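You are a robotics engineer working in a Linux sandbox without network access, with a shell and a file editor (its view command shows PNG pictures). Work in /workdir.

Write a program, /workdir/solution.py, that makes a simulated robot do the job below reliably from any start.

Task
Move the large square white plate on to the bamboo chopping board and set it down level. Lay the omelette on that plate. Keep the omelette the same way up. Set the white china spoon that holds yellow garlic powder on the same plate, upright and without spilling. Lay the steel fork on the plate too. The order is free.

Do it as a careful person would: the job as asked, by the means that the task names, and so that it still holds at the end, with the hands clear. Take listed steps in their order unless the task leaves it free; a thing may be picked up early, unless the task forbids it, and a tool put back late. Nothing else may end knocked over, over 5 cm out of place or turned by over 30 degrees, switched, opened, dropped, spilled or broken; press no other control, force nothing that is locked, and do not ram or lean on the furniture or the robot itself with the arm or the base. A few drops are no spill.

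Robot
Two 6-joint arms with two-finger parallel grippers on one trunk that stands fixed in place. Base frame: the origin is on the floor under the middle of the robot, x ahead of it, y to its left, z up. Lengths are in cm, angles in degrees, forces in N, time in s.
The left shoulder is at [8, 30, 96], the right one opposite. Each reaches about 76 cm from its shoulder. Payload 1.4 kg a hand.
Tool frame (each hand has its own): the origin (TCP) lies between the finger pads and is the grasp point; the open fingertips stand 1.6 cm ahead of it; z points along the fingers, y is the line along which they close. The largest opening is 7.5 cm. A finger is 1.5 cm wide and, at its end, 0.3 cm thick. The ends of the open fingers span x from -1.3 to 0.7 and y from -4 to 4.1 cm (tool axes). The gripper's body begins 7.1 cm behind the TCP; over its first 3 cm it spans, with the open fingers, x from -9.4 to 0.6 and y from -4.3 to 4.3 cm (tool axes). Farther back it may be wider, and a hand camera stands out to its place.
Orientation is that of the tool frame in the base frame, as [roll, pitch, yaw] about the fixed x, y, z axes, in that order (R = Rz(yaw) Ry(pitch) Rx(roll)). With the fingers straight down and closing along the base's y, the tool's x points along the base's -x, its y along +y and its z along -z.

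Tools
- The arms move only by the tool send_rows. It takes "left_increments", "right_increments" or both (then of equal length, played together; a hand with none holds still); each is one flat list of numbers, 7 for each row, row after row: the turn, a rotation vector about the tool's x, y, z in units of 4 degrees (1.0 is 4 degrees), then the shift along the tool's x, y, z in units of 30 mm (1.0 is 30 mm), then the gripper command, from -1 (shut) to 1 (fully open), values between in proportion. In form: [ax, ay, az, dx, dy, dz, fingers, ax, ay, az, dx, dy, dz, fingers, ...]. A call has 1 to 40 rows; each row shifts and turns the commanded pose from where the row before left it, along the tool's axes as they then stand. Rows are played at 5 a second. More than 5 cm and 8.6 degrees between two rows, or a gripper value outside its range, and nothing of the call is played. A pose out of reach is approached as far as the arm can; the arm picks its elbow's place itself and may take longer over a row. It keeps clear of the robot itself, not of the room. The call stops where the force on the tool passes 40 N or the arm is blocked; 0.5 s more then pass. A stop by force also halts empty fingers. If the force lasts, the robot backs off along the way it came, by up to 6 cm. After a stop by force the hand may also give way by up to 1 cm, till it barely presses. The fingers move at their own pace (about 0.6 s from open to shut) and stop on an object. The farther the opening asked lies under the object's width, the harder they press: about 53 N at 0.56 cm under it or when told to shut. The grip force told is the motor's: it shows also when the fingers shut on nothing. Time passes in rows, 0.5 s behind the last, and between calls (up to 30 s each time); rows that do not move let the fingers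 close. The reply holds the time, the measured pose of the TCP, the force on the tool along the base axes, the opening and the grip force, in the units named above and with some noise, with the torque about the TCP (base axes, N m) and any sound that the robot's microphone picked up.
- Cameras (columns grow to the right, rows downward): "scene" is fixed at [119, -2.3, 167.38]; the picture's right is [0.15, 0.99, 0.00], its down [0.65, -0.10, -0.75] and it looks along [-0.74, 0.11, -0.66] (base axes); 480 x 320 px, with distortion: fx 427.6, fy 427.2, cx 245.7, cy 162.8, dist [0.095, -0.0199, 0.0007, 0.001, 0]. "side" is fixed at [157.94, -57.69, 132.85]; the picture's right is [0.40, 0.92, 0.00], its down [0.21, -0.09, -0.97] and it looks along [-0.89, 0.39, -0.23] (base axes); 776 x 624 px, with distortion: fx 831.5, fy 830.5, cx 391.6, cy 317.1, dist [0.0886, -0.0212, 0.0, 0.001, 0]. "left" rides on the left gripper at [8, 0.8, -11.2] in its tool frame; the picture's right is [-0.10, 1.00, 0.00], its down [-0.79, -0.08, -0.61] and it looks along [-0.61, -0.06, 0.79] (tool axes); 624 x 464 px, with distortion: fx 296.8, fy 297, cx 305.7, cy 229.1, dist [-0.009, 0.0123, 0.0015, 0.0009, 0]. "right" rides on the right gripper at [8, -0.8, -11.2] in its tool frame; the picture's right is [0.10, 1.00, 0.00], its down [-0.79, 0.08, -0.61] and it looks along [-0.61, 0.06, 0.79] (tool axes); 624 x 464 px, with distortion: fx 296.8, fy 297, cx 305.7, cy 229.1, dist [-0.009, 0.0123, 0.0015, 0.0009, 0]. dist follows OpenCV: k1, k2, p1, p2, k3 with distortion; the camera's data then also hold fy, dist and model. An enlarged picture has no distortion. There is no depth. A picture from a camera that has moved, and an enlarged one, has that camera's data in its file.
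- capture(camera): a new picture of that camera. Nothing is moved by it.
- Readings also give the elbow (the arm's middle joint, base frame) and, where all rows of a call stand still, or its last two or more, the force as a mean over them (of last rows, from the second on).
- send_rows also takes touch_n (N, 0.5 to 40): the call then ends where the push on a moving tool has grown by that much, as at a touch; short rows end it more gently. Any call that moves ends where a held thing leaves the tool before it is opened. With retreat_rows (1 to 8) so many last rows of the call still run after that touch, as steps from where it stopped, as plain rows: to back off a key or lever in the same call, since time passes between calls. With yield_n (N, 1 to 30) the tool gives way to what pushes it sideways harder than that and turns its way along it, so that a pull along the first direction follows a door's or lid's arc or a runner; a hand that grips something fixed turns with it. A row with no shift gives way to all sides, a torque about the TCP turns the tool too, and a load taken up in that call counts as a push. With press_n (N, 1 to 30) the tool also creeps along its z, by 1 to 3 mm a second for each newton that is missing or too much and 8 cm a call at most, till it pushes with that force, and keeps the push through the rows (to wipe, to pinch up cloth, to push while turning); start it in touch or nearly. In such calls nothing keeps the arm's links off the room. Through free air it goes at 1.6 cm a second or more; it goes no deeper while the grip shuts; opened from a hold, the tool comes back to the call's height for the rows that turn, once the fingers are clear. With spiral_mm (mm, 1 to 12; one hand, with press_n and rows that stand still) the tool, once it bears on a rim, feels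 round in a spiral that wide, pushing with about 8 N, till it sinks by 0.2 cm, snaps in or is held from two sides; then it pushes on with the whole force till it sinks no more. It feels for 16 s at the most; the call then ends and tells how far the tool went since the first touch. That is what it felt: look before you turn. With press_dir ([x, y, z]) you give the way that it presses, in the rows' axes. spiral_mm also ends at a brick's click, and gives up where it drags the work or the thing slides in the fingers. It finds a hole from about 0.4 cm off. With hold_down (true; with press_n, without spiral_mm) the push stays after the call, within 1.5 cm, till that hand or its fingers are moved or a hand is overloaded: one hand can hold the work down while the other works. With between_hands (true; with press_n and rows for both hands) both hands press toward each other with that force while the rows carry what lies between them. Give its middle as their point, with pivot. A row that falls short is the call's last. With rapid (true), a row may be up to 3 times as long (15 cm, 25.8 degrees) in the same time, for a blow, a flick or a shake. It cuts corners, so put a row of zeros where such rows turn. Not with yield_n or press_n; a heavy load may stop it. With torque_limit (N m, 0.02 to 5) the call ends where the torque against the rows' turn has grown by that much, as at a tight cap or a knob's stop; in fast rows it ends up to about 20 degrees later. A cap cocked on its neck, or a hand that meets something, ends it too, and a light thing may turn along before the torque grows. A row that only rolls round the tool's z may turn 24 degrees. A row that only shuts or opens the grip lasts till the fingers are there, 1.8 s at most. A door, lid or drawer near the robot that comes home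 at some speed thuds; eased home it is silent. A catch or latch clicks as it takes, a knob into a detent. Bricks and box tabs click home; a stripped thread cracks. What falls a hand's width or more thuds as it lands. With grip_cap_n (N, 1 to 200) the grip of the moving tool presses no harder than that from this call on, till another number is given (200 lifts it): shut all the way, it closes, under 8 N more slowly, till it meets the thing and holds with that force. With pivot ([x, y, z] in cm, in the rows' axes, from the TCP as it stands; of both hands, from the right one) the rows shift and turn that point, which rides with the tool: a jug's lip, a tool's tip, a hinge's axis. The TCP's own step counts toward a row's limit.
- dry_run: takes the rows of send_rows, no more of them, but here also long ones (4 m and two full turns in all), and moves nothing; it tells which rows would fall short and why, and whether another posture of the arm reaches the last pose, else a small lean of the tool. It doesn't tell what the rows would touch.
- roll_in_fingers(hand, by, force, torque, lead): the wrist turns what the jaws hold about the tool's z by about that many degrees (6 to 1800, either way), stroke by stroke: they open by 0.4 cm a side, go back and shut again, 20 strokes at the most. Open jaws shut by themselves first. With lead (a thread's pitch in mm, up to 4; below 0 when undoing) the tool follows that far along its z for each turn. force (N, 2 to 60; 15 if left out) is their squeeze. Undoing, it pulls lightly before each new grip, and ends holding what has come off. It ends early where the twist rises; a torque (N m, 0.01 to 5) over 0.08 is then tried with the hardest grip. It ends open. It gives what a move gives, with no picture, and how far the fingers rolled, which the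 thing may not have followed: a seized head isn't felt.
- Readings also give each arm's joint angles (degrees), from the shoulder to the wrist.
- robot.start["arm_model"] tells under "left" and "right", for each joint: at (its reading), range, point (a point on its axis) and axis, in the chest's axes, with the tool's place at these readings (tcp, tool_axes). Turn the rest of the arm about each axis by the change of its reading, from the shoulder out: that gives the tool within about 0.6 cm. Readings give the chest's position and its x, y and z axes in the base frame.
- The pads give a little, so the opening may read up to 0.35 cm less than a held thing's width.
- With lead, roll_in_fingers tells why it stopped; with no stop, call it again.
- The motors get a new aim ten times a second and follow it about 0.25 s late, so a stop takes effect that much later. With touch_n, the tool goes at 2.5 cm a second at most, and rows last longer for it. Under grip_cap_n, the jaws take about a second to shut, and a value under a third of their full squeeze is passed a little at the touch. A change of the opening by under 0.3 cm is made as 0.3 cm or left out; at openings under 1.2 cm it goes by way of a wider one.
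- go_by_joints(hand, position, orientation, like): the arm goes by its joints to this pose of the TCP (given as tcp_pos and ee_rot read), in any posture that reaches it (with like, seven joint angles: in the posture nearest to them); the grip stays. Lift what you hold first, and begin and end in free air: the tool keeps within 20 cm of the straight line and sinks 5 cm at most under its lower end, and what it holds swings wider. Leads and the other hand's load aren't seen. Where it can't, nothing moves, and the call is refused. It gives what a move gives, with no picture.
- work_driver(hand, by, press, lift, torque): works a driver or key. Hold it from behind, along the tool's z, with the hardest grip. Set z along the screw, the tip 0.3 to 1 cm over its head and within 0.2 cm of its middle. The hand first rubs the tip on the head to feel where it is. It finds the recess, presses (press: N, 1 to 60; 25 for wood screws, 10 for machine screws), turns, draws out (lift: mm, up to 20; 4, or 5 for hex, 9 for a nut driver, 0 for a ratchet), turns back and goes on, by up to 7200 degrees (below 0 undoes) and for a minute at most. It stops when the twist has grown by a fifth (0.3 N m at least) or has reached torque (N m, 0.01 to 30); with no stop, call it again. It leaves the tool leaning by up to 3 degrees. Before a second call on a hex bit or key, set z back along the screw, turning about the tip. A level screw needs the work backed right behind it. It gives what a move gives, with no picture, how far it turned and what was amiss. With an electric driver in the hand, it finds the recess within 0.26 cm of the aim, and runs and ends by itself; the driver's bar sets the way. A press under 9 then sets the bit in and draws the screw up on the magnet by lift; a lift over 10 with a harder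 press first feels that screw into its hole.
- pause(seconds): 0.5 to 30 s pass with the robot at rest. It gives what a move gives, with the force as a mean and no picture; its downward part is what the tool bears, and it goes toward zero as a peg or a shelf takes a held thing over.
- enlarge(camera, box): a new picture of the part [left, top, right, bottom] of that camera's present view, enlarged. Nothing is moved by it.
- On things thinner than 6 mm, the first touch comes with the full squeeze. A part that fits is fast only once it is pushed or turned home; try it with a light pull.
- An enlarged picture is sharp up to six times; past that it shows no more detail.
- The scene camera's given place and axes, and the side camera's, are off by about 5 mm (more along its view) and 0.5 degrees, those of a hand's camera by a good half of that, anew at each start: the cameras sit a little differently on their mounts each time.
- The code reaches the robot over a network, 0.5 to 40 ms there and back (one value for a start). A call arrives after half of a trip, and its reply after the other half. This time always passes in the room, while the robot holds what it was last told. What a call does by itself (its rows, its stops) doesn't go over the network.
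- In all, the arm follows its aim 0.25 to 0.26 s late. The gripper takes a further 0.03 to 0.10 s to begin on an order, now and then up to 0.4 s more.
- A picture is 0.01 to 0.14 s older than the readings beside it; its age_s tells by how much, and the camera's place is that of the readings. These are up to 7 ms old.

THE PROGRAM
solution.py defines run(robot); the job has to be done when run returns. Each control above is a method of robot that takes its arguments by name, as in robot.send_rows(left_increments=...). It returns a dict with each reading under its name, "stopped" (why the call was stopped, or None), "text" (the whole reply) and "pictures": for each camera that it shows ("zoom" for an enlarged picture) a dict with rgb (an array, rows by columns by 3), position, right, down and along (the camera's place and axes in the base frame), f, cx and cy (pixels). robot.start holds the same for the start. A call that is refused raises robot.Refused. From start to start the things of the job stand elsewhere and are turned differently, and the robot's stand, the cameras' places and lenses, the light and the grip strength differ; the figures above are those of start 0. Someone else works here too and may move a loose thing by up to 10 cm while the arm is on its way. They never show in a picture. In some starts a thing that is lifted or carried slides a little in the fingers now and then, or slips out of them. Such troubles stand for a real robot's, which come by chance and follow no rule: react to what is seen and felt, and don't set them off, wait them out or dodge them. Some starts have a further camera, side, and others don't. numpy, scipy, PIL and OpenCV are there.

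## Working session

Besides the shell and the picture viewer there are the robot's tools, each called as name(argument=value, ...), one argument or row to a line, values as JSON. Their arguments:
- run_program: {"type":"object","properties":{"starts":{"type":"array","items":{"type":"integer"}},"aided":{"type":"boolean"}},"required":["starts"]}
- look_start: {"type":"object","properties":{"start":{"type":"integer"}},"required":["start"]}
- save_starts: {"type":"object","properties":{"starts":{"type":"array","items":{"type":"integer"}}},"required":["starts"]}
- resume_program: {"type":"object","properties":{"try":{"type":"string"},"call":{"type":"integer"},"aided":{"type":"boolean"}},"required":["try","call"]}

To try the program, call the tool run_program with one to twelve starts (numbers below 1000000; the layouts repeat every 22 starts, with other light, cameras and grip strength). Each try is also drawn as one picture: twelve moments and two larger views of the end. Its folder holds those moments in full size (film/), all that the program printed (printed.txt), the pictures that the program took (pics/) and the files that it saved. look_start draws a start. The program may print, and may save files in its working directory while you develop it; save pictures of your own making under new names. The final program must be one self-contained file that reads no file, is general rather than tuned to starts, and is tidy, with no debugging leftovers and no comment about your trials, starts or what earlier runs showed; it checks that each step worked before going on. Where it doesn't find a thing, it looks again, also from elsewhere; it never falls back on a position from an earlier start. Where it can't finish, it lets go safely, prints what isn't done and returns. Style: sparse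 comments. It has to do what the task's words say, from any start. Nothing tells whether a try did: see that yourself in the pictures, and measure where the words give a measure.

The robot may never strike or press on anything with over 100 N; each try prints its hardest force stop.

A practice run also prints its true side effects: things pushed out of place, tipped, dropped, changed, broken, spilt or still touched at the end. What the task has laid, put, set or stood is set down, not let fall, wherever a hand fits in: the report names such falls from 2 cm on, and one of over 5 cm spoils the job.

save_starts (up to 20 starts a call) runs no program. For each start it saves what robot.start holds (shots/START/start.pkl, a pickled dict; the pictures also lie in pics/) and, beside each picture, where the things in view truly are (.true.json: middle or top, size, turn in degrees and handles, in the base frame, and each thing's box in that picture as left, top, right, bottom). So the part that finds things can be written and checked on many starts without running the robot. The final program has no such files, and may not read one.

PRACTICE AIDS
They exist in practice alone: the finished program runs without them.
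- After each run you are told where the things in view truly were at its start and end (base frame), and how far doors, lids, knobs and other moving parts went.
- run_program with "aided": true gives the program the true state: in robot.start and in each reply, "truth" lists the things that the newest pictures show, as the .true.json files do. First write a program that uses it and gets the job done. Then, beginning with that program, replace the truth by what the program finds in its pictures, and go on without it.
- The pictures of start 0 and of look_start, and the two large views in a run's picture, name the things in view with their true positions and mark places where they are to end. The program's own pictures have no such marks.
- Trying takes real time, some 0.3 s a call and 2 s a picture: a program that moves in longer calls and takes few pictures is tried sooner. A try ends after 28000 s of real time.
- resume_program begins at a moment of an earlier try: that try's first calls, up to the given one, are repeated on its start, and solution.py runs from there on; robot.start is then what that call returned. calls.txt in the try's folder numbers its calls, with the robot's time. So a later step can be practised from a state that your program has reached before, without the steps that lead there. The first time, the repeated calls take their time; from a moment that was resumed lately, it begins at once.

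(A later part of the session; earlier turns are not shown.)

```bash
cd /workdir; ls; ls src dev; wc -l src/*; cat src/a_geom.py src/b_shapes.py
```

```text
dev
pics
runs
shots
solution.py
src
start0
viz
dev:
all.pkl
all2.pkl
arm0.py
b1.py
build.py
chk.py
ev.py
exp1.py
exp2.py
exp3.py
exp4.py
exp5.py
fk1.py
fk2.py
fk3.py
kin.py
lag.py
lib.py
mont.py
p1.py
p2.py
pics.py
rect.py
show.py
slide.py
summ.py
t1.py
tp.py
trace.py
truecam.py
v1.py
v10.py
v11.py
v12.py
v13.py
v14.py
v2.py
v3.py
v4.py
v5.py
v6.py
v7.py
v8.py
v9.py
vis0.py

src:
a_geom.py
b_shapes.py
c_vision.py
d_arm.py
e_room.py
f_job.py
  155 src/a_geom.py
  161 src/b_shapes.py
  234 src/c_vision.py
  207 src/d_arm.py
  228 src/e_room.py
  418 src/f_job.py
 1403 total
"""Moves the plate on to the chopping board and lays omelette, garlic spoon and fork on it.

Lengths are in cm and angles in degrees. The board is the measure of everything: the scene
camera finds it, and each arm is calibrated on it with its own camera.
"""
import contextlib
import itertools
from collections import namedtuple

import cv2
import numpy as np
from scipy import ndimage
from scipy.optimize import least_squares
from scipy.spatial.transform import Rotation


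class Trouble(Exception):
    """A step did not work."""


# ---------------------------------------------------------------- geometry

UP = np.array([0.0, 0.0, 1.0])


class Pose(namedtuple("Pose", "p R")):
    """A place and its axes, or a stack of them."""

    def carry(self, points):
        return points @ np.swapaxes(self.R, -1, -2) + (self.p if self.p.ndim == 1 else self.p[:, None])

    def local(self, points):
        return (points - self.p) @ self.R

    def __matmul__(self, other):
        return Pose(self.p + (self.R @ other.p[..., None])[..., 0], self.R @ other.R)

    def inverse(self):
        back = np.swapaxes(self.R, -1, -2)
        return Pose(-(back @ self.p[..., None])[..., 0], back)

    def shifted(self, by):
        return Pose(self.p + by, self.R)

    def pick(self, index):
        return Pose(self.p[index], self.R[index])

    @property
    def yaw(self):
        return np.degrees(np.arctan2(self.R[..., 1, 0], self.R[..., 0, 0]))

    @property
    def tilt(self):
        return np.degrees(np.arccos(np.clip(self.R[..., 2, 2], -1, 1)))


def rot(axis, degrees):
    a = np.radians(np.asarray(degrees, float))
    i = "xyz".index(axis)
    j, k = (i + 1) % 3, (i + 2) % 3
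    m = np.zeros(a.shape + (3, 3))
    m[..., i, i] = 1
    m[..., j, j] = m[..., k, k] = np.cos(a)
    m[..., k, j], m[..., j, k] = np.sin(a), -np.sin(a)
    return m


def turn(vector):
    return Rotation.from_rotvec(vector, degrees=True).as_matrix()


def turn_of(matrix):
    return Rotation.from_matrix(matrix).as_rotvec(degrees=True)


def flat_pose(x, y, z, yaw):
    return Pose(np.stack(np.broadcast_arrays(x, y, z), -1).astype(float), rot("z", yaw))


def wrap(angle, period=360):
    return (angle + period / 2) % period - period / 2


def combinations(*values):
    return np.array(list(itertools.product(*values)), float).T


def tool_axes(heading, lean, bank=0.0):
    """Fingers down, leant towards the heading, and banked about it."""
    return rot("z", heading) @ rot("x", bank) @ rot("y", 180 - np.asarray(lean, float))


# ---------------------------------------------------------------- the arms' build

MOUNT = {"left": np.array([6.0, 30.0, 96.0]), "right": np.array([6.0, -30.0, 96.0])}
LINKS = np.array([26.4, 25.22, 7.4])
SHOULDER, ELBOW_SET = 2.0, 13.76
WRIST_TO_TCP = np.array([4.4, 0.0, 16.62])
JOINT_RANGE = np.array([[-140, 140], [-88, 118], [20, 175], [-88, 88], [-88, 88], [-118, 118]])
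FULL_OPENING = 7.5
TIP = np.array([0.0, 0.0, 1.6])


def skeleton(hand, q):
    """Shoulder, elbow and the two wrist joints."""
    a = np.radians(np.cumsum([q[1], q[2] - ELBOW_SET, q[3] + ELBOW_SET]))
    steps = np.vstack([[SHOULDER, 0, 0], LINKS[:, None] * np.c_[np.sin(a), 0 * a, np.cos(a)]])
    return MOUNT[hand] + np.cumsum(steps, 0) @ rot("z", q[0]).T


def forward(hand, q):
    R = rot("z", q[0]) @ rot("y", q[1] + q[2] + q[3]) @ rot("x", q[4]) @ rot("z", q[5])
    return Pose(skeleton(hand, q)[-1] + R @ WRIST_TO_TCP, R)


def joints(hand, pose):
    w = pose.p - pose.R @ WRIST_TO_TCP - MOUNT[hand]
    swing = np.degrees(np.arctan2(w[..., 1], w[..., 0]))
    m = rot("z", -swing) @ pose.R
    pitch = np.arctan2(m[..., 0, 2], m[..., 2, 2]) % (2 * np.pi)
    upper, fore, wrist = LINKS
    r = np.hypot(w[..., 0], w[..., 1]) - SHOULDER - wrist * np.sin(pitch)
    z = w[..., 2] - wrist * np.cos(pitch)
    bend = np.arccos(np.clip((r * r + z * z - upper ** 2 - fore ** 2) / (2 * upper * fore), -1, 1))
    shoulder = np.degrees(np.arctan2(r, z) - np.arctan2(fore * np.sin(bend), upper + fore * np.cos(bend)))
    elbow = np.degrees(bend) + ELBOW_SET
    side = -np.degrees(np.arcsin(np.clip(m[..., 1, 2], -1, 1)))
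    roll = np.degrees(np.arctan2(m[..., 1, 0], m[..., 1, 1]))
    return np.stack([swing, shoulder, elbow, np.degrees(pitch) - shoulder - elbow, side, roll], -1)


def slack(q):
    return np.minimum(q - JOINT_RANGE[:, 0], JOINT_RANGE[:, 1] - q).min(-1)


def finger_points(opening):
    """Points on the two fingers, in the tool frame."""
    sections = [(1.6, -0.6, 0.28), (0.8, -1.3, 0.4), (0, -2.0, 0.52), (-0.8, -2.7, 0.65), (-1.6, -3.4, 0.8),
                (-3, -4.7, 1.35), (-4.5, -6.2, 2.0), (-6, -9.4, 2.5), (-7.5, -9.4, 2.5)]
    one = np.array([(x, opening / 2 + y, z) for z, back, thick in sections
                    for x in np.linspace(back, 0.65, 4) for y in (0, thick)])
    return [one, one * [1, -1, 1]]


def box_points(x, y, z):
    return combinations(x, y, z).T


PALM = box_points(np.linspace(-9.4, 0.6, 5), np.linspace(-4.3, 4.3, 5), (-7.1, -10.1))
MOTOR = box_points((-7.3, -4.4, -1.5), (-2.9, 0, 2.9), (-10, -15, -20))
CAMERA = box_points((-1.3, 1.3), (-2, 0, 2), (-1.3, 1.3)) @ rot("y", 37.6) + [8.7, 0, -12.2]


def hand_parts(opening):
    return finger_points(opening) + [PALM, MOTOR, CAMERA]


# ---------------------------------------------------------------- the things' shapes
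# Each has its origin on what it stands on, and x along its length.

COUNTER = 90.0
BOARD_HALF, BOARD_CORNER, BOARD_HEIGHT, BOARD_BEVEL = np.array([14.9, 10.6]), 1.3, 1.75, 0.25
SCALE_REACH, SCALE_HEIGHT = 13.5, 1.8
PLATE_HALF, PLATE_CORNER, PLATE_HEIGHT, PLATE_FOOT = 12.35, 9.8, 2.6, 7.2
FORK_X = [-9.75, -9.0, -7.5, 0.0, 1.6, 2.8, 4.2, 5.6, 6.5, 8.0, 9.75]
FORK_Z = [0.3, 0.15, 0.2, 0.95, 1.1, 0.95, 0.4, 0.1, 0.25, 0.95, 2.15]
FORK_HALF = [0.45, 0.65, 0.63, 0.38, 0.35, 0.5, 1.1, 1.25, 1.25, 1.15, 1.0]
SPOON_BOWL, SPOON_POWDER = np.array([2.65, 2.05]), np.array([2.15, 1.62])
HANDLE_X = [-6.3, -5.9, -4.3, -3.2, -2.3]
HANDLE_Z = [2.85, 2.65, 2.15, 1.7, 1.4]
HANDLE_HALF = [0.3, 0.65, 0.65, 0.8, 1.1]
OMELETTE_HALF = np.array([5.8, 2.9])


def board_distance(x, y):
    d = np.stack([np.abs(x), np.abs(y)], -1) - BOARD_HALF + BOARD_CORNER
    return np.linalg.norm(np.maximum(d, 0), axis=-1) + np.minimum(d.max(-1), 0) - BOARD_CORNER


def plate_distance(x, y):
    bulge = PLATE_HALF - PLATE_CORNER
    radius = (PLATE_CORNER ** 2 + bulge ** 2) / (2 * bulge)
    far, near = np.maximum(np.abs(x), np.abs(y)), np.minimum(np.abs(x), np.abs(y))
    return np.hypot(far + radius - PLATE_HALF, near) - radius


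def plate_profile(radii, heights, edge):
    """Round as far as the last radius, and from there straight to the edge."""
    def height(x, y):
        rim = np.maximum(np.hypot(x, y) - radii[-1], 0)
        share = rim / (rim + np.maximum(-plate_distance(x, y), 1e-6))
        return np.interp(np.hypot(x, y), radii, heights) + (edge - heights[-1]) * share

    return height


plate_top = plate_profile([6.4, 8.4], [1.0, 1.75], PLATE_HEIGHT)
plate_bottom = plate_profile([PLATE_FOOT, 7.4, 8.7], [0, 0.7, 1.42], 2.25)


def scale_distance(x, y):
    return np.maximum(np.abs(x), np.abs(y)) - SCALE_REACH


def oval_distance(x, y, half):
    k = np.hypot(x / half[0], y / half[1]) + 1e-6
    return (k - 1) * k / (np.hypot(x / half[0] ** 2, y / half[1] ** 2) + 1e-6 / half[1])


def strip_distance(x, y, stations, half):
    return np.maximum(np.abs(y) - np.interp(x, stations, half), np.maximum(stations[0] - x, x - stations[-1]))


def omelette_distance(x, y):
    a, b = OMELETTE_HALF
    radius = (a * a + b * b) / (2 * b)
    return (np.hypot(x, np.abs(y) + radius - b) - radius + oval_distance(x, y, OMELETTE_HALF)) / 2


def spoon_distance(x, y):
    return np.minimum(oval_distance(x, y, SPOON_BOWL), strip_distance(x, y, HANDLE_X, HANDLE_HALF))


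def fork_distance(x, y):
    return strip_distance(x, y, FORK_X, FORK_HALF)


def outline(distance, step):
    """Evenly spaced points round a shape, anticlockwise, and their outward normals."""
    axis = np.arange(-16, 16, 0.05)
    inside = (distance(*np.meshgrid(axis, axis)) < 0).astype(np.uint8)
    line = axis[cv2.findContours(inside, cv2.RETR_EXTERNAL, cv2.CHAIN_APPROX_NONE)[0][0][::-1, 0]]
    way = np.r_[0, np.cumsum(np.linalg.norm(np.diff(line, axis=0), axis=1))]
    points = line[np.searchsorted(way, np.arange(0, way[-1], step))]
    normals = np.stack([distance(*(points + d).T) - distance(*(points - d).T) for d in np.eye(2) * 0.05], 1)
    normals /= np.linalg.norm(normals, axis=1, keepdims=True)
    return points - normals * distance(*points.T)[:, None], normals


def patch(distance, height, feature, weight, low, high, step, along=np.isfinite):
    """Marks where the distance from the shape lies between low and high."""
    axis = np.arange(-round(18 / step), round(18 / step) + 1) * step
    x, y = combinations(axis, axis)
    keep = (distance(x, y) > low) & (distance(x, y) < high) & along(x)
    return [(a, b, float(height(a, b)), feature, weight / keep.sum()) for a, b in zip(x[keep], y[keep])]


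def contour(distance, height, weight, step, along=np.isfinite):
    """Marks along the outline; their feature is the direction across the edge."""
    marks = [(x, y, float(height(x, y)), np.degrees(np.arctan2(n[1], n[0])))
             for (x, y), n in zip(*outline(distance, step)) if along(x)]
    return [mark + (weight / len(marks),) for mark in marks]


def underside(distance, bottom, step):
    axis = np.arange(-round(18 / step), round(18 / step) + 1) * step
    x, y = combinations(axis, axis)
    x, y = np.vstack([outline(distance, step)[0], np.c_[x, y][distance(x, y) < 0]]).T
    return np.c_[x, y, bottom(x, y)]


def level(z):
    return lambda x, y: np.full(np.shape(x), z)


def spoon_top(x, y):
    return np.interp(x, HANDLE_X, HANDLE_Z)


def spoon_bottom(x, y):
    return np.clip(1.1 + 1.2 * oval_distance(x, y, SPOON_BOWL), 0, spoon_top(x, y) - 0.4)


def fork_top(x, y):
    return np.interp(x, FORK_X, FORK_Z)


def powder_distance(x, y):
    return oval_distance(x, y, SPOON_POWDER)


# A mark is (x, y, z, what is to be seen there, weight); the weights' sizes add up to one.
Shape = namedtuple("Shape", "name distance top feet marks period step stride size sure contrast", defaults=[None] * 6 + [0.05])

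SCALE = Shape("scale", scale_distance, level(SCALE_HEIGHT), underside(scale_distance, level(0.0), 6))
BOARD = Shape("board", board_distance, level(BOARD_HEIGHT), underside(board_distance, level(0.0), 6),
              patch(board_distance, level(1.0), "yellow", 0.15, -20, -3, 3.0)
              + patch(board_distance, level(1.0), "yellow", 0.35, -1.7, 0, 1.5)
              + patch(board_distance, level(1.0), "yellow", -0.5, 0.5, 2.2, 1.5),
              period=180, step=0.6, stride=3, size=18.3, sure=0.65)
PLATE = Shape("plate", plate_distance, plate_top, underside(plate_distance, plate_bottom, 2.3),
              contour(plate_distance, level(PLATE_HEIGHT - 0.15), 1.0, 0.6),
              period=90, step=0.25, stride=3, size=13.9, sure=0.4)
OMELETTE = Shape("omelette", omelette_distance, level(2.3),
                 underside(omelette_distance, lambda x, y: np.maximum(0.6 + 0.6 * omelette_distance(x, y), 0), 1.0),
                 patch(omelette_distance, level(1.2), "yellow", 0.35, -1.0, 0, 0.5)
                 + patch(omelette_distance, level(1.2), "toasted", 0.3, -9, -0.7, 0.8)
                 + patch(omelette_distance, level(1.2), "yellow", -0.35, 0.1, 1.1, 0.5),
                 period=180, step=0.3, stride=4, size=5.8, sure=0.4)
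SPOON = Shape("spoon", spoon_distance, spoon_top, underside(spoon_distance, spoon_bottom, 0.8),
              patch(powder_distance, level(1.1), "yellow", 0.25, -9, 0, 0.4)
              + patch(powder_distance, level(1.1), "toasted", -0.1, -9, -0.5, 0.6)
              + patch(powder_distance, level(1.1), "yellow", -0.25, 0.1, 0.7, 0.4)
              + contour(spoon_distance, spoon_top, 0.15, 0.4, lambda x: x > -2.3)
              + contour(spoon_distance, spoon_top, 0.25, 0.3, lambda x: x <= -2.3),
              period=360, step=0.2, stride=4, size=6.4, sure=0.5)
FORK = Shape("fork", fork_distance, fork_top, underside(fork_distance, lambda x, y: fork_top(x, y) - 0.13, 0.8),
             patch(fork_distance, fork_top, "glinting", 0.15, -9, 0, 0.45, lambda x: x < 6)
             + patch(fork_distance, fork_top, "glinting", 0.18, -9, 0, 0.45, lambda x: x > 6)
             + patch(fork_distance, fork_top, "glinting", -0.07, 0.45, 1.1, 0.6, lambda x: x < 0)
             + patch(fork_distance, fork_top, "glinting", -0.12, 0.4, 1.6, 0.6, lambda x: abs(x) > 10)
             + contour(fork_distance, fork_top, 0.32, 0.5, lambda x: abs(x) < 9.2)
             + contour(fork_distance, fork_top, 0.16, 0.15, lambda x: x < -9.2),
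             period=360, step=0.2, stride=2, size=9.8, sure=0.42, contrast=0.2)
SHAPES = {shape.name: shape for shape in (SCALE, BOARD, PLATE, OMELETTE, SPOON, FORK)}
BOARD_OUTLINE, PLATE_OUTLINE = outline(board_distance, 0.6), outline(plate_distance, 0.6)
```

```bash
cd /workdir; cat src/c_vision.py src/d_arm.py
```

```text
# ---------------------------------------------------------------- seeing

DOUBT = 0.07


def yellowness(rgb):
    warm = np.minimum(rgb[..., 0], rgb[..., 1])
    return (warm - rgb[..., 2]) / (warm + rgb[..., 2] + 20)


def sample(image, pixels):
    pixels = np.clip(pixels, -9, 9999).astype(np.float32)
    return cv2.remap(image, pixels, None, cv2.INTER_LINEAR, borderMode=cv2.BORDER_REPLICATE)


class View:
    """A picture without distortion, its camera's pose, and where nothing hides the counter."""

    def __init__(self, picture):
        self.f, self.centre = picture["f"], np.array([picture["cx"], picture["cy"]])
        axes = np.array([picture["right"], picture["down"], picture["along"]]).T
        self.given = self.pose = Pose(np.array(picture["position"], float), turn(turn_of(axes)))
        self.rgb = picture["rgb"].astype(np.float32)
        self.free = np.zeros(self.rgb.shape[:2], np.float32)
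        self.free[2:-2, 2:-2] = 1
        if picture.get("dist") is not None:
            lens = [np.array([[self.f, 0, self.centre[0]], [0, fy, self.centre[1]], [0, 0, 1]])
                    for fy in (picture.get("fy", self.f), self.f)]
            pixels = cv2.initUndistortRectifyMap(lens[0], np.array(picture["dist"], float), None, lens[1],
                                                 self.free.shape[::-1], cv2.CV_32FC2)[0]
            self.rgb, self.free = sample(self.rgb, pixels), sample(self.free, pixels)
            self.free[[0, -1]] = self.free[:, [0, -1]] = 0
        self.rgb = cv2.GaussianBlur(self.rgb, (0, 0), 0.6)
        self.grey = self.rgb.mean(2)
        self.yellow = yellowness(self.rgb)
        bright = self.grey >= np.median(self.grey)
        self.cast = np.percentile(self.yellow[bright], 20)

    def project(self, points, pose=None):
        seen = (pose or self.pose).local(points)
        return self.f * seen[..., :2] / np.maximum(seen[..., 2:], 0.3) + self.centre

    def shadow(self, points, margin):
        """The pixels that a convex body covers."""
        mask = np.zeros(self.free.shape, np.uint8)
        points = points[self.pose.local(points)[:, 2] > 0.5]
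        if len(points) > 2:
            hull = cv2.convexHull(self.project(points).round().astype(np.int32))
            cv2.fillConvexPoly(mask, hull, 1)
            cv2.polylines(mask, [hull], True, 1, 2 * margin + 1)
        return mask > 0

    def hide(self, bodies, margin=4):
        for points in bodies:
            self.free[self.shadow(points, margin)] = 0

    def features(self, points, step, contrast):
        """What the picture shows on a grid of points, from -1 to 1, and how much that counts."""
        pixels = self.project(points)
        stretch = [np.linalg.norm(np.gradient(pixels, axis=a), axis=2) for a in (0, 1)]
        trust = sample(self.free, pixels) * np.minimum(np.sqrt(stretch[0] * stretch[1]), 2.0) ** 0.5
        rgb = cv2.GaussianBlur(sample(self.rgb, pixels), (0, 0), 0.7)
        trust = cv2.erode(trust.astype(np.float32), np.ones((3, 3)))
        yellow = np.clip((yellowness(rgb) - self.cast - 0.07) / 0.04, -1, 1)
        red = (rgb[..., 0] - rgb[..., 1]) / (rgb[..., 0] + rgb[..., 1] + 20)
        blur = lambda a, cm: cv2.GaussianBlur(a, (0, 0), cm / step)
        mottle = blur(np.abs(red - blur(red, 0.5)), 0.4)
        shade = np.log(rgb.mean(2) + 20)
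        glint = blur(np.abs(shade - blur(shade, 0.25)), 0.12)
        slope_x, slope_y = np.gradient(shade, step)
        slope = slope_x + 1j * slope_y
        return {"yellow": yellow,
                "toasted": np.clip(mottle / 0.008 - 1.5, -1, 1),
                "glinting": np.clip(glint / 0.016, 0, 2) * (yellow < 0) - 1,
                "edge": slope ** 2 / (np.abs(slope) ** 2 + contrast ** 2)}, trust


def search(shape, views, ground, low, high, step, yaws, count=1):
    """The poses between two corners that best explain the views, and their scores (at most 1)."""
    pad = int((shape.size + 2.5) / step)
    xs, ys = (np.arange(a - pad * step, b + (pad + 0.5) * step, step) for a, b in zip(low, high))
    x, y = np.meshgrid(xs, ys, indexing="ij")
    floor = ground(x, y)
    marks = [(np.array(m[:2]), round(m[2] / shape.step / 1.5), m[3], m[4]) for m in shape.marks]
    layers = {}
    for height in {m[1] for m in marks}:
        z = np.mean([m[2] for m, k in zip(shape.marks, marks) if k[1] == height])
        seen = [view.features(np.stack([x, y, floor + z], -1), step, shape.contrast) for view in views]
        total = np.maximum(sum(trust for _, trust in seen), 0.3)
        layers[height] = {key: sum(f[key] * trust for f, trust in seen) / total for key in seen[0][0]}
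        edge = layers[height]["edge"]
        layers[height]["edge"] = edge.real.astype(np.float32), edge.imag.astype(np.float32)
    x, y, floor = (a[pad:-pad, pad:-pad] for a in (x, y, floor))
    scores = np.zeros((len(yaws), *x.shape), np.float32)
    for yaw, score in zip(yaws, scores):
        spin = rot("z", yaw)[:2, :2] / step
        for place, height, feature, weight in marks:
            i, j = pad + np.rint(spin @ place).astype(int)
            window = slice(i, i + x.shape[0]), slice(j, j + x.shape[1])
            if isinstance(feature, str):
                score += np.float32(weight) * layers[height][feature][window]
            else:
                double = np.radians(2 * (feature + yaw))
                for part, share in zip(layers[height]["edge"], (np.cos(double), np.sin(double))):
                    score += np.float32(weight * share) * part[window]
    for _ in range(count):
        k, i, j = np.unravel_index(scores.argmax(), scores.shape)
        yield flat_pose(x[i, j], y[i, j], floor[i, j], yaws[k]), float(scores[k, i, j])
        alike = np.abs(wrap(yaws - yaws[k], shape.period)) < 40
        scores[alike[:, None, None] & (np.hypot(x - x[i, j], y - y[i, j]) < shape.size / 2)] = -1


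def resting_plane(shape, pose, ground):
    """The plane on which the shape's underside comes to lie."""
    pitch, roll = combinations(range(-10, 11, 2), range(-12, 13, 4))
    poses = Pose(np.tile(pose.p, (len(pitch), 1)), rot("z", pose.yaw) @ rot("y", pitch) @ rot("x", roll))
    sink = gaps(poses.carry(shape.feet), ground).min(1)
    best = (sink - 0.005 * np.hypot(pitch, roll)).argmax()
    (a, b, c), (x0, y0, z0) = poses.R[best, :, 2], pose.p
    return lambda x, y: z0 - sink[best] - (a * (x - x0) + b * (y - y0)) / c


def refine(shape, views, ground, pose, leeway=4):
    """The best pose close by, and the evidence for it: above nought if what is in view matches."""
    pose, score = next(search(shape, views, resting_plane(shape, pose, ground), pose.p[:2] - leeway * shape.step,
                              pose.p[:2] + leeway * shape.step, shape.step / 2.5,
                              pose.yaw + np.arange(-2 * leeway, 2 * leeway + 1) * shape.stride / 4))
    marks = pose.carry(np.array([mark[:3] for mark in shape.marks]))
    seen = np.max([sample(view.free, view.project(marks)[None])[0] for view in views], 0)
    return pose, score - shape.sure * (seen @ np.abs([mark[4] for mark in shape.marks]))


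def find(shape, views, ground, low, high, expected=None):
    """The likeliest pose and the evidence for it; the expected one has the benefit of the doubt."""
    rough = search(shape, views, ground, low, high, shape.step, np.arange(0, shape.period, shape.stride), 6)
    found = [refine(shape, views, ground, pose) for pose, _ in rough]
    if expected is not None:
        pose, evidence = refine(shape, views, ground, expected)
        found.append((pose, evidence + DOUBT))
    return max(found, key=lambda match: match[1])


def gaps(points, ground):
    return points[..., 2] - ground(points[..., 0], points[..., 1])


def board_silhouette(board, eye):
    """Points on the board's outline as seen from the eye, and the outline's direction there."""
    points, normals = BOARD_OUTLINE
    eye = board.local(eye)
    facing = ((eye[:2] - points) * normals).sum(1)
    rise = eye[2] - BOARD_HEIGHT / 2
    out, up = np.stack([np.full(len(points), rise), -facing]) / np.hypot(rise, facing)
    z = np.where(facing > 0, BOARD_BEVEL, BOARD_HEIGHT - BOARD_BEVEL) + BOARD_BEVEL * up
    return (np.c_[points - normals * BOARD_BEVEL * (1 - out[:, None]), z],
            np.c_[-normals[:, 1], normals[:, 0], 0 * z])


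def jacobian(function, x, step=1e-3):
    base = function(x)
    return np.stack([(function(x + step * e) - base) / step for e in np.eye(len(x))], -1)


class Fit:
    """Parameters with a prior, fitted to the board's outline in one picture after another."""

    def __init__(self, mean, spread):
        self.mean, self.spread = np.array(mean, float), np.array(spread, float)
        self.x, self.cov, self.terms = self.mean.copy(), np.diag(self.spread ** 2), []

    def solve(self, terms, x, scale=1.0):
        def residuals(x):
            miss = np.concatenate([term(x) for term in terms])
            soft = np.sign(miss) * scale * np.sqrt(np.log1p((miss / scale) ** 2))
            return np.r_[soft / 2.5, (x - self.mean) / self.spread]

        result = least_squares(residuals, x, x_scale=self.spread, max_nfev=12, ftol=1e-4)
        return result.x, np.linalg.inv(result.jac.T @ result.jac)

    def add(self, term):
        self.terms.append(term)
        self.x, self.cov = self.solve(self.terms, self.x)

    def add_outline(self, view, poses):
        """poses(x) gives camera and board. Tells whether the outline was seen."""
        def pixels(x, points):
            camera, board = poses(x)
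            return view.project(board.carry(points), camera)

        x = self.x
        for reach in (70, 25, 10, 5, 3):
            camera, board = poses(x)
            points, along = board_silhouette(board, camera.p)
            at = pixels(x, points)
            normals = (pixels(x, points + 0.05 * along) - at) @ [[0, 1], [-1, 0]]
            normals /= np.linalg.norm(normals, axis=1, keepdims=True) + 1e-9
            offsets = np.arange(-reach - 1, reach + 1.1, 0.5)
            lines = at[:, None] + offsets[:, None] * normals[:, None]
            yellow, free = sample(view.yellow, lines), sample(view.free, lines) > 0.99
            free = free[:, :-4] & free[:, 4:]
            drop = (yellow[:, :-4] - yellow[:, 4:]) * free
            offsets = offsets[2:-2]
            if reach > 20:
                x = self.guess(x, lambda x: (pixels(x, points) * normals).sum(1), drop, offsets, reach)
                continue
            rows, peak = np.arange(len(at)), drop.argmax(1).clip(1, len(offsets) - 2)
            before, top, after = (drop[rows, peak + k] for k in (-1, 0, 1))
            found = (top > 0.035) & (top >= np.maximum(before, after)) & free.all(1)
            if found.sum() < 40:
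                return False
            shift = offsets[peak] + 0.25 * (before - after) / np.minimum(before - 2 * top + after, -1e-6)
            edge, normals, points = (at + shift[:, None] * normals)[found], normals[found], points[found]

            def term(x, edge=edge, normals=normals, points=points):
                return ((pixels(x, points) - edge) * normals).sum(1)

            x, cov = self.solve(self.terms + [term], x, reach / 3)
        if (np.abs(term(x)) < 1.5).sum() < max(40, 0.65 * free.all(1).sum()):
            return False
        self.terms.append(term)
        self.x, self.cov = x, cov
        return True

    def guess(self, x, across, drop, offsets, reach):
        """The likely parameters that put most of the outline on edges."""
        trials = np.random.default_rng(0).multivariate_normal(0 * x, self.cov, 6000) * reach / 60
        trials[0] = 0
        shifts = trials @ jacobian(across, x).T
        near = ndimage.gaussian_filter1d(np.clip(drop, 0, 0.1), reach / 6, axis=1)
        index = np.rint((shifts - offsets[0]) * 2).clip(0, len(offsets) - 1).astype(int)
        near[:, [0, -1]] = 0
        return x + trials[near[np.arange(len(near)), index].sum(1).argmax()]


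# ---------------------------------------------------------------- one arm

SAG = np.array([0.0, 0.06, -0.06, 0.39, 1.1, 1.1])  # degrees per N m that the motors do not read
GIVE = np.array([0.75, 0.75, 0.75, 5.7, 5.7, 5.7])  # and those that they do read
LINK_WEIGHTS, HAND_MIDDLE = np.array([14.4, 9.6, 4.6, 3.9, 7.4]), [-4.2, 0, -10.5]
SWING_PLAY = 0.14
FRICTION_LAG = np.array([0.17, 0.3, 0.3, 0.25, 0.25, 0.2])
# Joint offsets, shift and tilt of the mount, shift and turn of the camera.
ERROR_MEAN = [0, 0.15, 0.7, 0, 0, 0, 0, 0, -0.3, 0, -1.05, 0, 0, 0, 0, 0, 0]
ERROR_SPREAD = [1, 0.6, 0.8, 3, 3, 3, 1.6, 1.3, 0.6, 0.6, 0.6, 0.3, 0.3, 0.3, 0.3, 0.3, 0.3]
NO_LOAD = 0.0, np.zeros(3)
TIP_MARKS = np.array([[0.62, -3.93, 1.6], [0.62, 3.93, 1.6]])


class Stopped(Trouble):
    """The robot cut a move short."""


def eased(count):
    t = np.arange(1, count + 1) / count
    return t - np.sin(2 * np.pi * t) / (4 * np.pi)


def between(start, end, t):
    return Pose(start.p + t * (end.p - start.p), turn(t * turn_of(end.R @ start.R.T)) @ start.R)


def backed(pose, back, up=0.0):
    return pose.shifted(up * UP - back * pose.R[..., 2])


def apart(a, b):
    return np.linalg.norm(a.p - b.p), np.linalg.norm(turn_of(a.R @ b.R.T))


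class Arm:
    """Poses are true ones; joint angles are the motors'."""

    def __init__(self, robot, hand):
        self.robot, self.hand = robot, hand
        self.read(robot.start)
        self.aim, self.bias, self.gap = self.reading, np.zeros(6), FULL_OPENING
        self.mount = self.reading.inverse() @ View(robot.start["pictures"][hand]).given
        self.errors = Fit(ERROR_MEAN, ERROR_SPREAD)
        self.load = NO_LOAD
        self.calibrated = False

    def read(self, reply):
        self.reply = reply
        self.reading = Pose(np.array(reply[self.hand + "_tcp_pos"], float),
                            Rotation.from_euler("xyz", reply[self.hand + "_ee_rot"], degrees=True).as_matrix())
        self.q = joints(self.hand, self.reading)
        self.opening, self.squeeze = reply[self.hand + "_opening"], reply[self.hand + "_grasp_force"]

    def torques(self, q, own):
        bones, tool = skeleton(self.hand, q), forward(self.hand, q)
        swung = rot("z", q[0])
        axes = [UP, swung[:, 1], swung[:, 1], swung[:, 1], (tool.R @ rot("z", -q[5]))[:, 0], tool.R[:, 2]]
        weights = np.r_[own * LINK_WEIGHTS, self.load[0]]
        places = np.vstack([(bones[:-1] + bones[1:]) / 2, bones[-1], tool.carry(np.array([HAND_MIDDLE, self.load[1]]))])
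        return np.array([np.cross(weights[first:] @ (places[first:] - bones[pivot]), -UP) @ axis / 100
                         for axis, pivot, first in zip(axes, (0, 0, 1, 2, 3, 3), (0, 0, 1, 2, 4, 4))])

    def sag(self, q):
        return SAG * self.torques(q, 1)

    def droop(self, q):
        return -GIVE * self.torques(q, 0)

    def footing(self, x):
        tilt = turn([x[9], x[10], 0])
        return Pose(MOUNT[self.hand] + x[6:9] - tilt @ MOUNT[self.hand], tilt)

    def bent(self, q):
        play = -SWING_PLAY * np.sign(joints(self.hand, self.aim)[0] - q[0])
        return q + self.sag(q) + [play, 0, 0, 0, 0, 0]

    def tool_at(self, bent, x):
        return self.footing(x) @ forward(self.hand, bent + x[:6])

    def lens(self, x):
        return Pose(self.mount.p + x[11:14], turn(x[14:17]) @ self.mount.R)

    @property
    def pose(self):
        return self.tool_at(self.bent(self.q), self.errors.x)

    def pose_at(self, q):
        return self.tool_at(q + self.sag(q), self.errors.x)

    def rough_motors(self, poses):
        return joints(self.hand, self.footing(self.errors.x).inverse() @ poses) - self.errors.x[:6]

    def motors(self, pose):
        q = self.rough_motors(pose)
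        return q - self.sag(q)

    def room(self, poses):
        """Degrees left to the nearest joint limit."""
        q = self.rough_motors(poses)
        return np.minimum(slack(q), slack(q + self.errors.x[:6]) + 1)

    def bodies(self):
        bones = skeleton(self.hand, self.q)
        cube = box_points(*[(-5, 5)] * 3)
        links = [np.vstack([a + cube, b + cube]) for a, b in zip(bones[:-1], bones[1:])]
        stalk = np.vstack([box_points((-2, 8), (-1.5, 1.5), (-13.5, -11.5))])
        return links + [self.pose.carry(part) for part in hand_parts(self.opening) + [stalk]]

    def look(self):
        view = View(self.robot.capture(camera=self.hand)["pictures"][self.hand])
        view.bent = self.bent(joints(self.hand, view.given @ self.mount.inverse()))
        self.place_view(view)
        tool = view.pose @ self.lens(self.errors.x).inverse()
        view.hide([tool.carry(part) for part in hand_parts(self.opening)[:4]], 5 if self.calibrated else 10)
        return view

    def place_view(self, view):
        view.pose = self.tool_at(view.bent, self.errors.x) @ self.lens(self.errors.x)

    def learn_board(self, view, board):
        return self.errors.add_outline(view, lambda x: (self.tool_at(view.bent, x) @ self.lens(x), board))

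    def learn_fingertips(self, views):
        """The open fingers are what stays dark in all the views."""
        view, grey, tips = views[0], np.max([v.grey for v in views], 0), []
        for guess in view.project(TIP_MARKS, self.mount):
            x, y = np.meshgrid(guess[0] + np.arange(-22, 22, 0.25), guess[1] + np.arange(-22, 28, 0.25))
            window = sample(grey, np.dstack([x, y]))
            labels, _ = ndimage.label(window < (np.percentile(window, 3) + np.percentile(window, 70)) / 2)
            finger = labels == np.bincount(labels[-1], labels[-1] > 0).argmax()
            if not labels[-1].any() or finger[0].any():
                return
            top = y[finger].min()
            tips.append([x[finger & (y < top + 2)].mean(), top])
        self.errors.add(lambda x: np.repeat(view.project(TIP_MARKS, self.lens(x)) - tips, 12, 0).ravel())

    def rows(self, aims):
        steps = [a.inverse() @ b for a, b in zip([self.aim] + aims, aims)]
        fingers = 2 * self.gap / FULL_OPENING - 1
        return {self.hand + "_increments":
                [float(v) for step in steps for v in (*turn_of(step.R) / 4, *step.p / 3, fingers)]}

    def can_follow(self, path):
        aims = [forward(self.hand, path[k]) for k in np.unique(np.linspace(0, len(path) - 1, 30).astype(int))]
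        try:
            return "every row is in reach" in self.robot.dry_run(**self.rows(aims))["text"]
        except self.robot.Refused:
            return False

    def play(self, path, rest=1, **options):
        """Sends the motors through these joint angles."""
        aims = [self.aim]
        for q in path:
            start, goal = aims[-1], forward(self.hand, q)
            distance, angle = apart(start, goal)
            count = int(max(distance / 4.5, angle / 8)) + 1
            aims += [between(start, goal, (k + 1) / count) for k in range(count)]
        aims = aims[1:] + aims[-1:] * rest
        while aims:
            now, aims = aims[:40], aims[40:]
            self.read(self.robot.send_rows(**self.rows(now), **options))
            self.aim = now[-1]
            if self.reply["stopped"] or "out of reach" in self.reply["text"]:
                self.aim, self.bias = self.reading, np.zeros(6)
                raise Stopped(self.reply["stopped"] or "out of reach")

    def follow(self, path, free=True, **options):
        """Like play, but ahead of the joints' friction and lag, which it learns in free air."""
        path = np.array(path)
        moving = np.clip((path - np.vstack([[self.q] * 3, path])[:len(path)]) / 0.2, -1, 1)
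        self.play([q + FRICTION_LAG * m + self.bias + self.droop(q) for q, m in zip(path, moving)], **options)
        if free:
            self.bias = np.clip(self.bias + 0.8 * np.abs(moving[-1]) * (path[-1] - self.q), -4, 4)

    def trace(self, poses, **options):
        path = np.array([self.motors(pose) for pose in poses])
        if slack(path).min() < min(slack(self.q), 0) - 0.5:
            raise Trouble("the way is out of reach")
        self.follow(path, **options)

    def glide(self, goal, pace=1.5, **options):
        """Straight to the goal, at about pace cm a row."""
        start = self.pose
        distance, angle = apart(start, goal)
        self.trace([between(start, goal, t) for t in eased(int(max(distance, angle / 2.5) / pace) + 2)], **options)

    def settle(self, goal, within=0.3, tries=3):
        for _ in range(tries):
            distance, angle = apart(self.pose, goal)
            if distance < within and angle < 8 * within:
                break
            self.follow([self.motors(goal)])

    def lower(self, goal):
        """The last of the way down, gently and far enough."""
        self.glide(backed(goal, 0, 0.7), 0.6)
        self.glide(goal, 0.25, free=False)
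        short = self.pose.p[2] - goal.p[2]
        if short > 0.15:
            self.play([joints(self.hand, self.aim.shifted(-min(short, 0.4) * UP))])

    def grip(self, gap, force=None, rest=1):
        self.gap = float(np.clip(gap, 0, FULL_OPENING))
        self.play([], rest, **({"grip_cap_n": force} if force else {}))
```

```bash
cd /workdir; cat src/e_room.py
```

```text
# ---------------------------------------------------------------- what stands where

AREA = np.array([30.0, -50.0]), np.array([72.0, 65.0])
SUPPORTS = "scale", "board", "plate"


class Room(dict):
    """The things' poses by name."""

    def only(self, *names):
        return Room({name: pose for name, pose in self.items() if name in names})

    def without(self, *names):
        return self.only(*(set(self) - set(names)))

    def height(self, x, y, margin=0.0):
        top = np.full(np.shape(x), COUNTER)
        for name, pose in self.items():
            u, v, _ = np.moveaxis(pose.local(np.stack([x, y, top], -1)), -1, 0)
            over = SHAPES[name].distance(u, v) < margin
            top = np.maximum(top, over * (pose.p[2] + SHAPES[name].top(u, v)))
        return top

    def ground(self, name):
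        """The height of what the thing can stand on."""
        if name in GRIPS:
            return self.only("board", "plate").height
        return level(COUNTER + SCALE_HEIGHT * (name == "plate"))

    def headroom(self, points, margin=0.0):
        """How far each set of points can sink."""
        return gaps(points, lambda x, y: self.height(x, y, margin)).min(-1)

    def clearance(self, points):
        """How near each set of points comes to a thing."""
        near = np.full(points.shape[:-2], 9.0)
        for name, pose in self.items():
            u, v, w = np.moveaxis(pose.local(points), -1, 0)
            near = np.minimum(near, np.maximum(SHAPES[name].distance(u, v), w - SHAPES[name].top(u, v)).min(-1))
        return near

    def body(self, name):
        shape = SHAPES[name]
        top = np.c_[shape.feet[:, :2] * 1.05, shape.top(*shape.feet[:, :2].T) + 0.2]
        return self[name].carry(np.vstack([shape.feet, top]))

    def is_laid(self, name):
        """Whether the plate stands flat on the board, or a thing lies well on the plate."""
        if name not in self or "plate" not in self:
            return False
        if name == "plate":
            return board_distance(*self["board"].local(self["plate"].p)[:2]) < -PLATE_FOOT - 0.5
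        feet = SHAPES[name].feet
        feet = self[name].carry(feet[feet[:, 2] < 0.3])
        return (np.hypot(*self["plate"].local(self[name].p)[:2]) < GRIPS[name].leeway
                and plate_distance(*self["plate"].local(feet).T[:2]).max() < 0)

    def way_across(self, points, start, end, height, pace):
        """Level poses that keep the points that high over everything between two places."""
        swing = wrap(end.yaw - start.yaw)
        length = max(np.linalg.norm(end.p - start.p), abs(swing) / 4, 1.0)
        t = np.r_[0, eased(int(1.5 * length / pace) + 2)]
        x, y, _ = (start.p + t[:, None] * (end.p - start.p)).T
        need = height - self.headroom(flat_pose(x, y, 0, start.yaw + t * swing).carry(points), 2.5)
        z = (need - 0.8 * length * np.abs(t[:, None] - t)).max(1)
        return flat_pose(x, y, z, start.yaw + t * swing)


# ---------------------------------------------------------------- choosing holds and places

# Where along it and how askew a thing may be taken, its height and width there, the fingers' opening before and
# on it, their force, how far its ends droop, its place on the plate, and how far from the middle it may end.
Grip = namedtuple("Grip", "stations skews height width opening shut force droop slot leeway")
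GRIPS = {"fork": Grip((-2, -0.5, 1), (-10, 0, 10), 0.9, 0.8, 3.0, 0, 30, 0, (0.0, 0.5), 9.0),
         "omelette": Grip((0,), range(-20, 21, 10), 1.2, 5.7, 7.5, 3.9, 6, 2.6, (0, -4.5), 7.5),
         "spoon": Grip((0,), range(-40, 41, 10), 1.3, 4.1, 6.0, 0, 15, 0, (0.5, 4.5), 6.5)}
PINCH = np.array([-0.05, 0.0, 0.7])
TIP_GAP, RELEASE = 0.2, 0.9
RIM_OPENING, RIM_PINCH, RIM_DEPTH = 1.7, np.array([-0.9, 0.0, 0.0]), 1.4
PLATE_WEIGHT, PLATE_LIFT = 5.5, 1.9

# The hold is the tool's pose in the thing's frame, the place the thing's pose at the end.
Plan = namedtuple("Plan", "merit arm hold place")


def hover(pose):
    return backed(pose, 3.0, 3.0)


def hand_points(opening):
    return np.vstack(hand_parts(opening))


def enough(value, least, plenty):
    """Nought when there is plenty, -1 at the least that will do, and hopeless below it."""
    return np.where(value < least, -np.inf, -(np.maximum(plenty - value, 0) / (plenty - least)) ** 2)


def ease_of_reach(arm, *stacks):
    return enough(np.min([arm.room(poses) for poses in stacks], 0), 2.5, 14)


def board_views(room, arm):
    """Hand poses that show the board well, each as unlike the others as can be."""
    board, plate = room["board"], room["plate"]
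    x, y, z, heading, lean, roll = np.hstack([
        combinations(np.arange(24, 53, 4), board.p[1] + np.arange(-30, 31, 6), (101, 104, 108),
                     np.arange(-100, 101, 20), *manner)
        for manner in (((0, 15, 30), (0,)), ((60, 75), (-90, 90)))])
    poses = Pose(np.c_[x, y, z], tool_axes(heading, lean) @ rot("z", roll))
    poses = poses.pick(arm.room(poses) > 12)
    hand = poses.carry(np.vstack([PALM[::3], CAMERA[::3]]))
    poses = poses.pick((hand[..., 2].min(1) > COUNTER + 10) & (hand[..., 0].min(1) > 17))
    eyes = poses @ arm.mount
    edge = BOARD_OUTLINE[0][::4]
    marks = board.carry(np.c_[edge, np.full(len(edge), 0.5)])
    seen = eyes.inverse().carry(marks)
    u, v = np.moveaxis(seen[..., :2] / np.maximum(seen[..., 2:], 0.1), -1, 0)
    rays = eyes.p[:, None] - marks
    crossing = plate.local(marks + rays * (plate.p[2] + PLATE_HEIGHT - marks[:, 2:]) / rays[..., 2:])
    worth = ((np.abs(u) < 0.92) & (v > -0.66) & (v < 0.2) & ((v < -0.1) | (np.abs(np.abs(u) - 0.45) > 0.2))
             & (plate_distance(crossing[..., 0], crossing[..., 1]) > 1.5)
             & (rays[..., 2] > 0.25 * np.linalg.norm(rays, axis=2))).mean(1)
    good = worth > 0.75 * worth.max()
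    poses, worth = poses.pick(good), worth[good]
    q = arm.rough_motors(poses) * [1.5, 1, 1, 1, 1, 0.5]
    chosen = [worth.argmax()]
    while True:
        yield poses.pick(chosen[-1])
        chosen.append((np.linalg.norm(q[:, None] - q[chosen], axis=2).min(1) * worth).argmax())


def rim_holds():
    side, aside, slant, flip = combinations((0, 90, 180, 270), (-12, 0, 12), range(-45, 46, 15), (-1, 1))
    out = rot("z", side + aside)[..., 0]
    radii = np.arange(10, 15, 0.02)
    edge = radii[np.abs(plate_distance(*(out[:, :2].T[..., None] * radii))).argmin(1)]
    x, y, _ = (out * (edge - RIM_DEPTH)[:, None]).T

    def middle(x, y):
        return (plate_top(x, y) + plate_bottom(x, y)) / 2

    normal = np.c_[middle(x - 0.5, y) - middle(x + 0.5, y), middle(x, y - 0.5) - middle(x, y + 0.5), 0 * x + 1]
    normal /= np.linalg.norm(normal, axis=1, keepdims=True)
    across = np.cross(out, normal)
    across /= np.linalg.norm(across, axis=1, keepdims=True)
    R = np.stack([across, normal, np.cross(across, normal)], -1)
    R = np.where((R[..., 2] * out).sum(1)[:, None, None] > 0, R @ rot("y", 180), R) @ rot("y", slant) @ rot("z", 90 - 90 * flip)
    return Pose(np.c_[x, y, middle(x, y)] - R @ RIM_PINCH, R), -0.5 * (slant / 45) ** 2 - 0.1 * np.abs(aside) / 12


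def plate_plans(room, arm):
    """Ways to pinch the plate's rim and set it on the board, the best first."""
    def merit(tools, room):
        parts = [backed(tools, back).carry(part) for back in (0, 2, 4.5) for part in hand_parts(RIM_OPENING)]
        fingers = np.min([room.without("plate").headroom(p, 0.5) for k, p in enumerate(parts) if k % 5 < 2], 0)
        body = np.min([room.headroom(p, 1.0) for k, p in enumerate(parts) if k % 5 >= 2], 0)
        return (enough(fingers, 0.1, 0.7) + enough(body, 0.5, 1.5)
                + ease_of_reach(arm, tools, backed(tools, 4.5), backed(tools, 0, 3), backed(tools, 4.5, 6)))

    plate, board = room["plate"], room["board"]
    away = (plate.p - board.p) * [1, 1, 0]
    middle = board.p + 1.2 * away / np.linalg.norm(away) + BOARD_HEIGHT * UP
    holds, taking = rim_holds()
    taking = taking + merit(plate @ holds, room)
    holds, taking = holds.pick(np.isfinite(taking)), taking[np.isfinite(taking)]
    plans = []
    for swing in range(-45, 46, 15) if len(taking) else ():
        place = flat_pose(*middle, plate.yaw + swing)
        total = taking + merit(place @ holds, Room(room, plate=place)) - 0.3 * abs(swing) / 45
        plans += [Plan(total[k], arm, holds.pick(k), place) for k in np.flatnonzero(np.isfinite(total))]
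    return sorted(plans, key=lambda plan: -plan.merit)


def top_holds(room, arm, name):
    """Ways to take a thing from above, the best first."""
    grip, thing = GRIPS[name], room[name]
    station, skew, flip, lean, bank = combinations(grip.stations, grip.skews, (0, 180), range(0, 46, 5),
                                                   (-16, -8, 0, 8, 16))
    R = tool_axes(skew + flip, lean, bank)
    tools = thing @ Pose(np.c_[station, 0 * skew, 0 * skew] - R @ PINCH, R)
    ground = room.only(*SUPPORTS) if thing.p[2] > COUNTER + 0.1 else Room()
    tools = tools.shifted((TIP_GAP - ground.headroom(tools.carry(np.vstack(finger_points(grip.opening)))))[:, None] * UP)
    bite = thing.p[2] + grip.height - np.max([tools.carry(f)[..., 2].min(1) for f in finger_points(grip.width)], 0)
    merit = (ease_of_reach(arm, tools, hover(tools), backed(tools, 0, 3 + grip.droop)) + enough(bite, 0.25, 0.8)
             - 0.8 * (skew / max(grip.skews)) ** 2 - 0.3 * (lean / 45) ** 2 - 0.02 * np.abs(bank) - 0.05 * np.abs(station))
    tools, merit = tools.pick(np.isfinite(merit)), merit[np.isfinite(merit)]
    others = room.without(*ground)
    clear = np.minimum(others.clearance(tools.carry(np.vstack(finger_points(grip.opening)))),
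                       room.clearance(tools.carry(np.vstack([PALM, MOTOR, CAMERA]))) - 0.5)
    merit = merit + 2 * enough(clear, 0.0, 0.8)
    return [(merit[k], thing.inverse() @ tools.pick(k)) for k in np.argsort(-merit) if np.isfinite(merit[k])]


def best_place(room, arm, name, hold):
    """Where on the plate the thing goes best, held like this: side by side, pointing away from the arm."""
    grip, shape, plate = GRIPS[name], SHAPES[name], room["plate"]
    bearing = np.degrees(np.arctan2(*(plate.p - MOUNT["left"])[1::-1]))
    ahead, aside, swing = combinations((-1, 0, 1), np.arange(-grip.leeway + 1, grip.leeway - 0.9, 0.5), range(-30, 31, 10))
    flip = 180 * (hold.R[0, 0] > 0)
    places = flat_pose(*plate.p, bearing) @ flat_pose(ahead + grip.slot[0] * (-1 if flip else 1), aside, 0, swing + flip)
    dish, others = room.only("plate"), room.without(name, *SUPPORTS)
    places = places.shifted(-dish.headroom(places.carry(shape.feet))[:, None] * UP)
    fingers = hold.carry(np.vstack(finger_points(grip.width + RELEASE)))
    body = hold.carry(np.vstack([PALM, MOTOR, CAMERA]))
    drop = np.maximum(0.05 - dish.headroom(places.carry(fingers)), 0)
    places = places.shifted(drop[:, None] * UP)
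    tools, feet = places @ hold, places.carry(shape.feet)
    overhang = plate_distance(*np.moveaxis(plate.local(feet), -1, 0)[:2]).max(1)
    merit = (ease_of_reach(arm, tools, hover(tools), backed(tools, 0, 3.5 + grip.droop)) + enough(-drop, -1.0, 0)
             + 1.5 * enough(others.clearance(places.carry(fingers)), 0.0, 0.6)
             + 1.5 * enough(others.clearance(feet * [1, 1, 0]), 0.15, 1.0)
             + enough(room.without(name).clearance(places.carry(body)), 0.4, 1.2) + enough(-overhang, -1.5, 0.3)
             - 0.1 * np.abs(ahead) - 0.4 * np.abs(aside - grip.slot[1]) - 0.8 * (swing / 30) ** 2)
    return merit.max(), places.pick(merit.argmax())


def laying_plan(room, arm, name):
    best = None
    for merit, hold in top_holds(room, arm, name)[:40]:
        if best and merit < best.merit:
            break
        more, place = best_place(room, arm, name, hold)
        if np.isfinite(more) and (best is None or merit + more > best.merit):
            best = Plan(merit + more, arm, hold, place)
    return best
```

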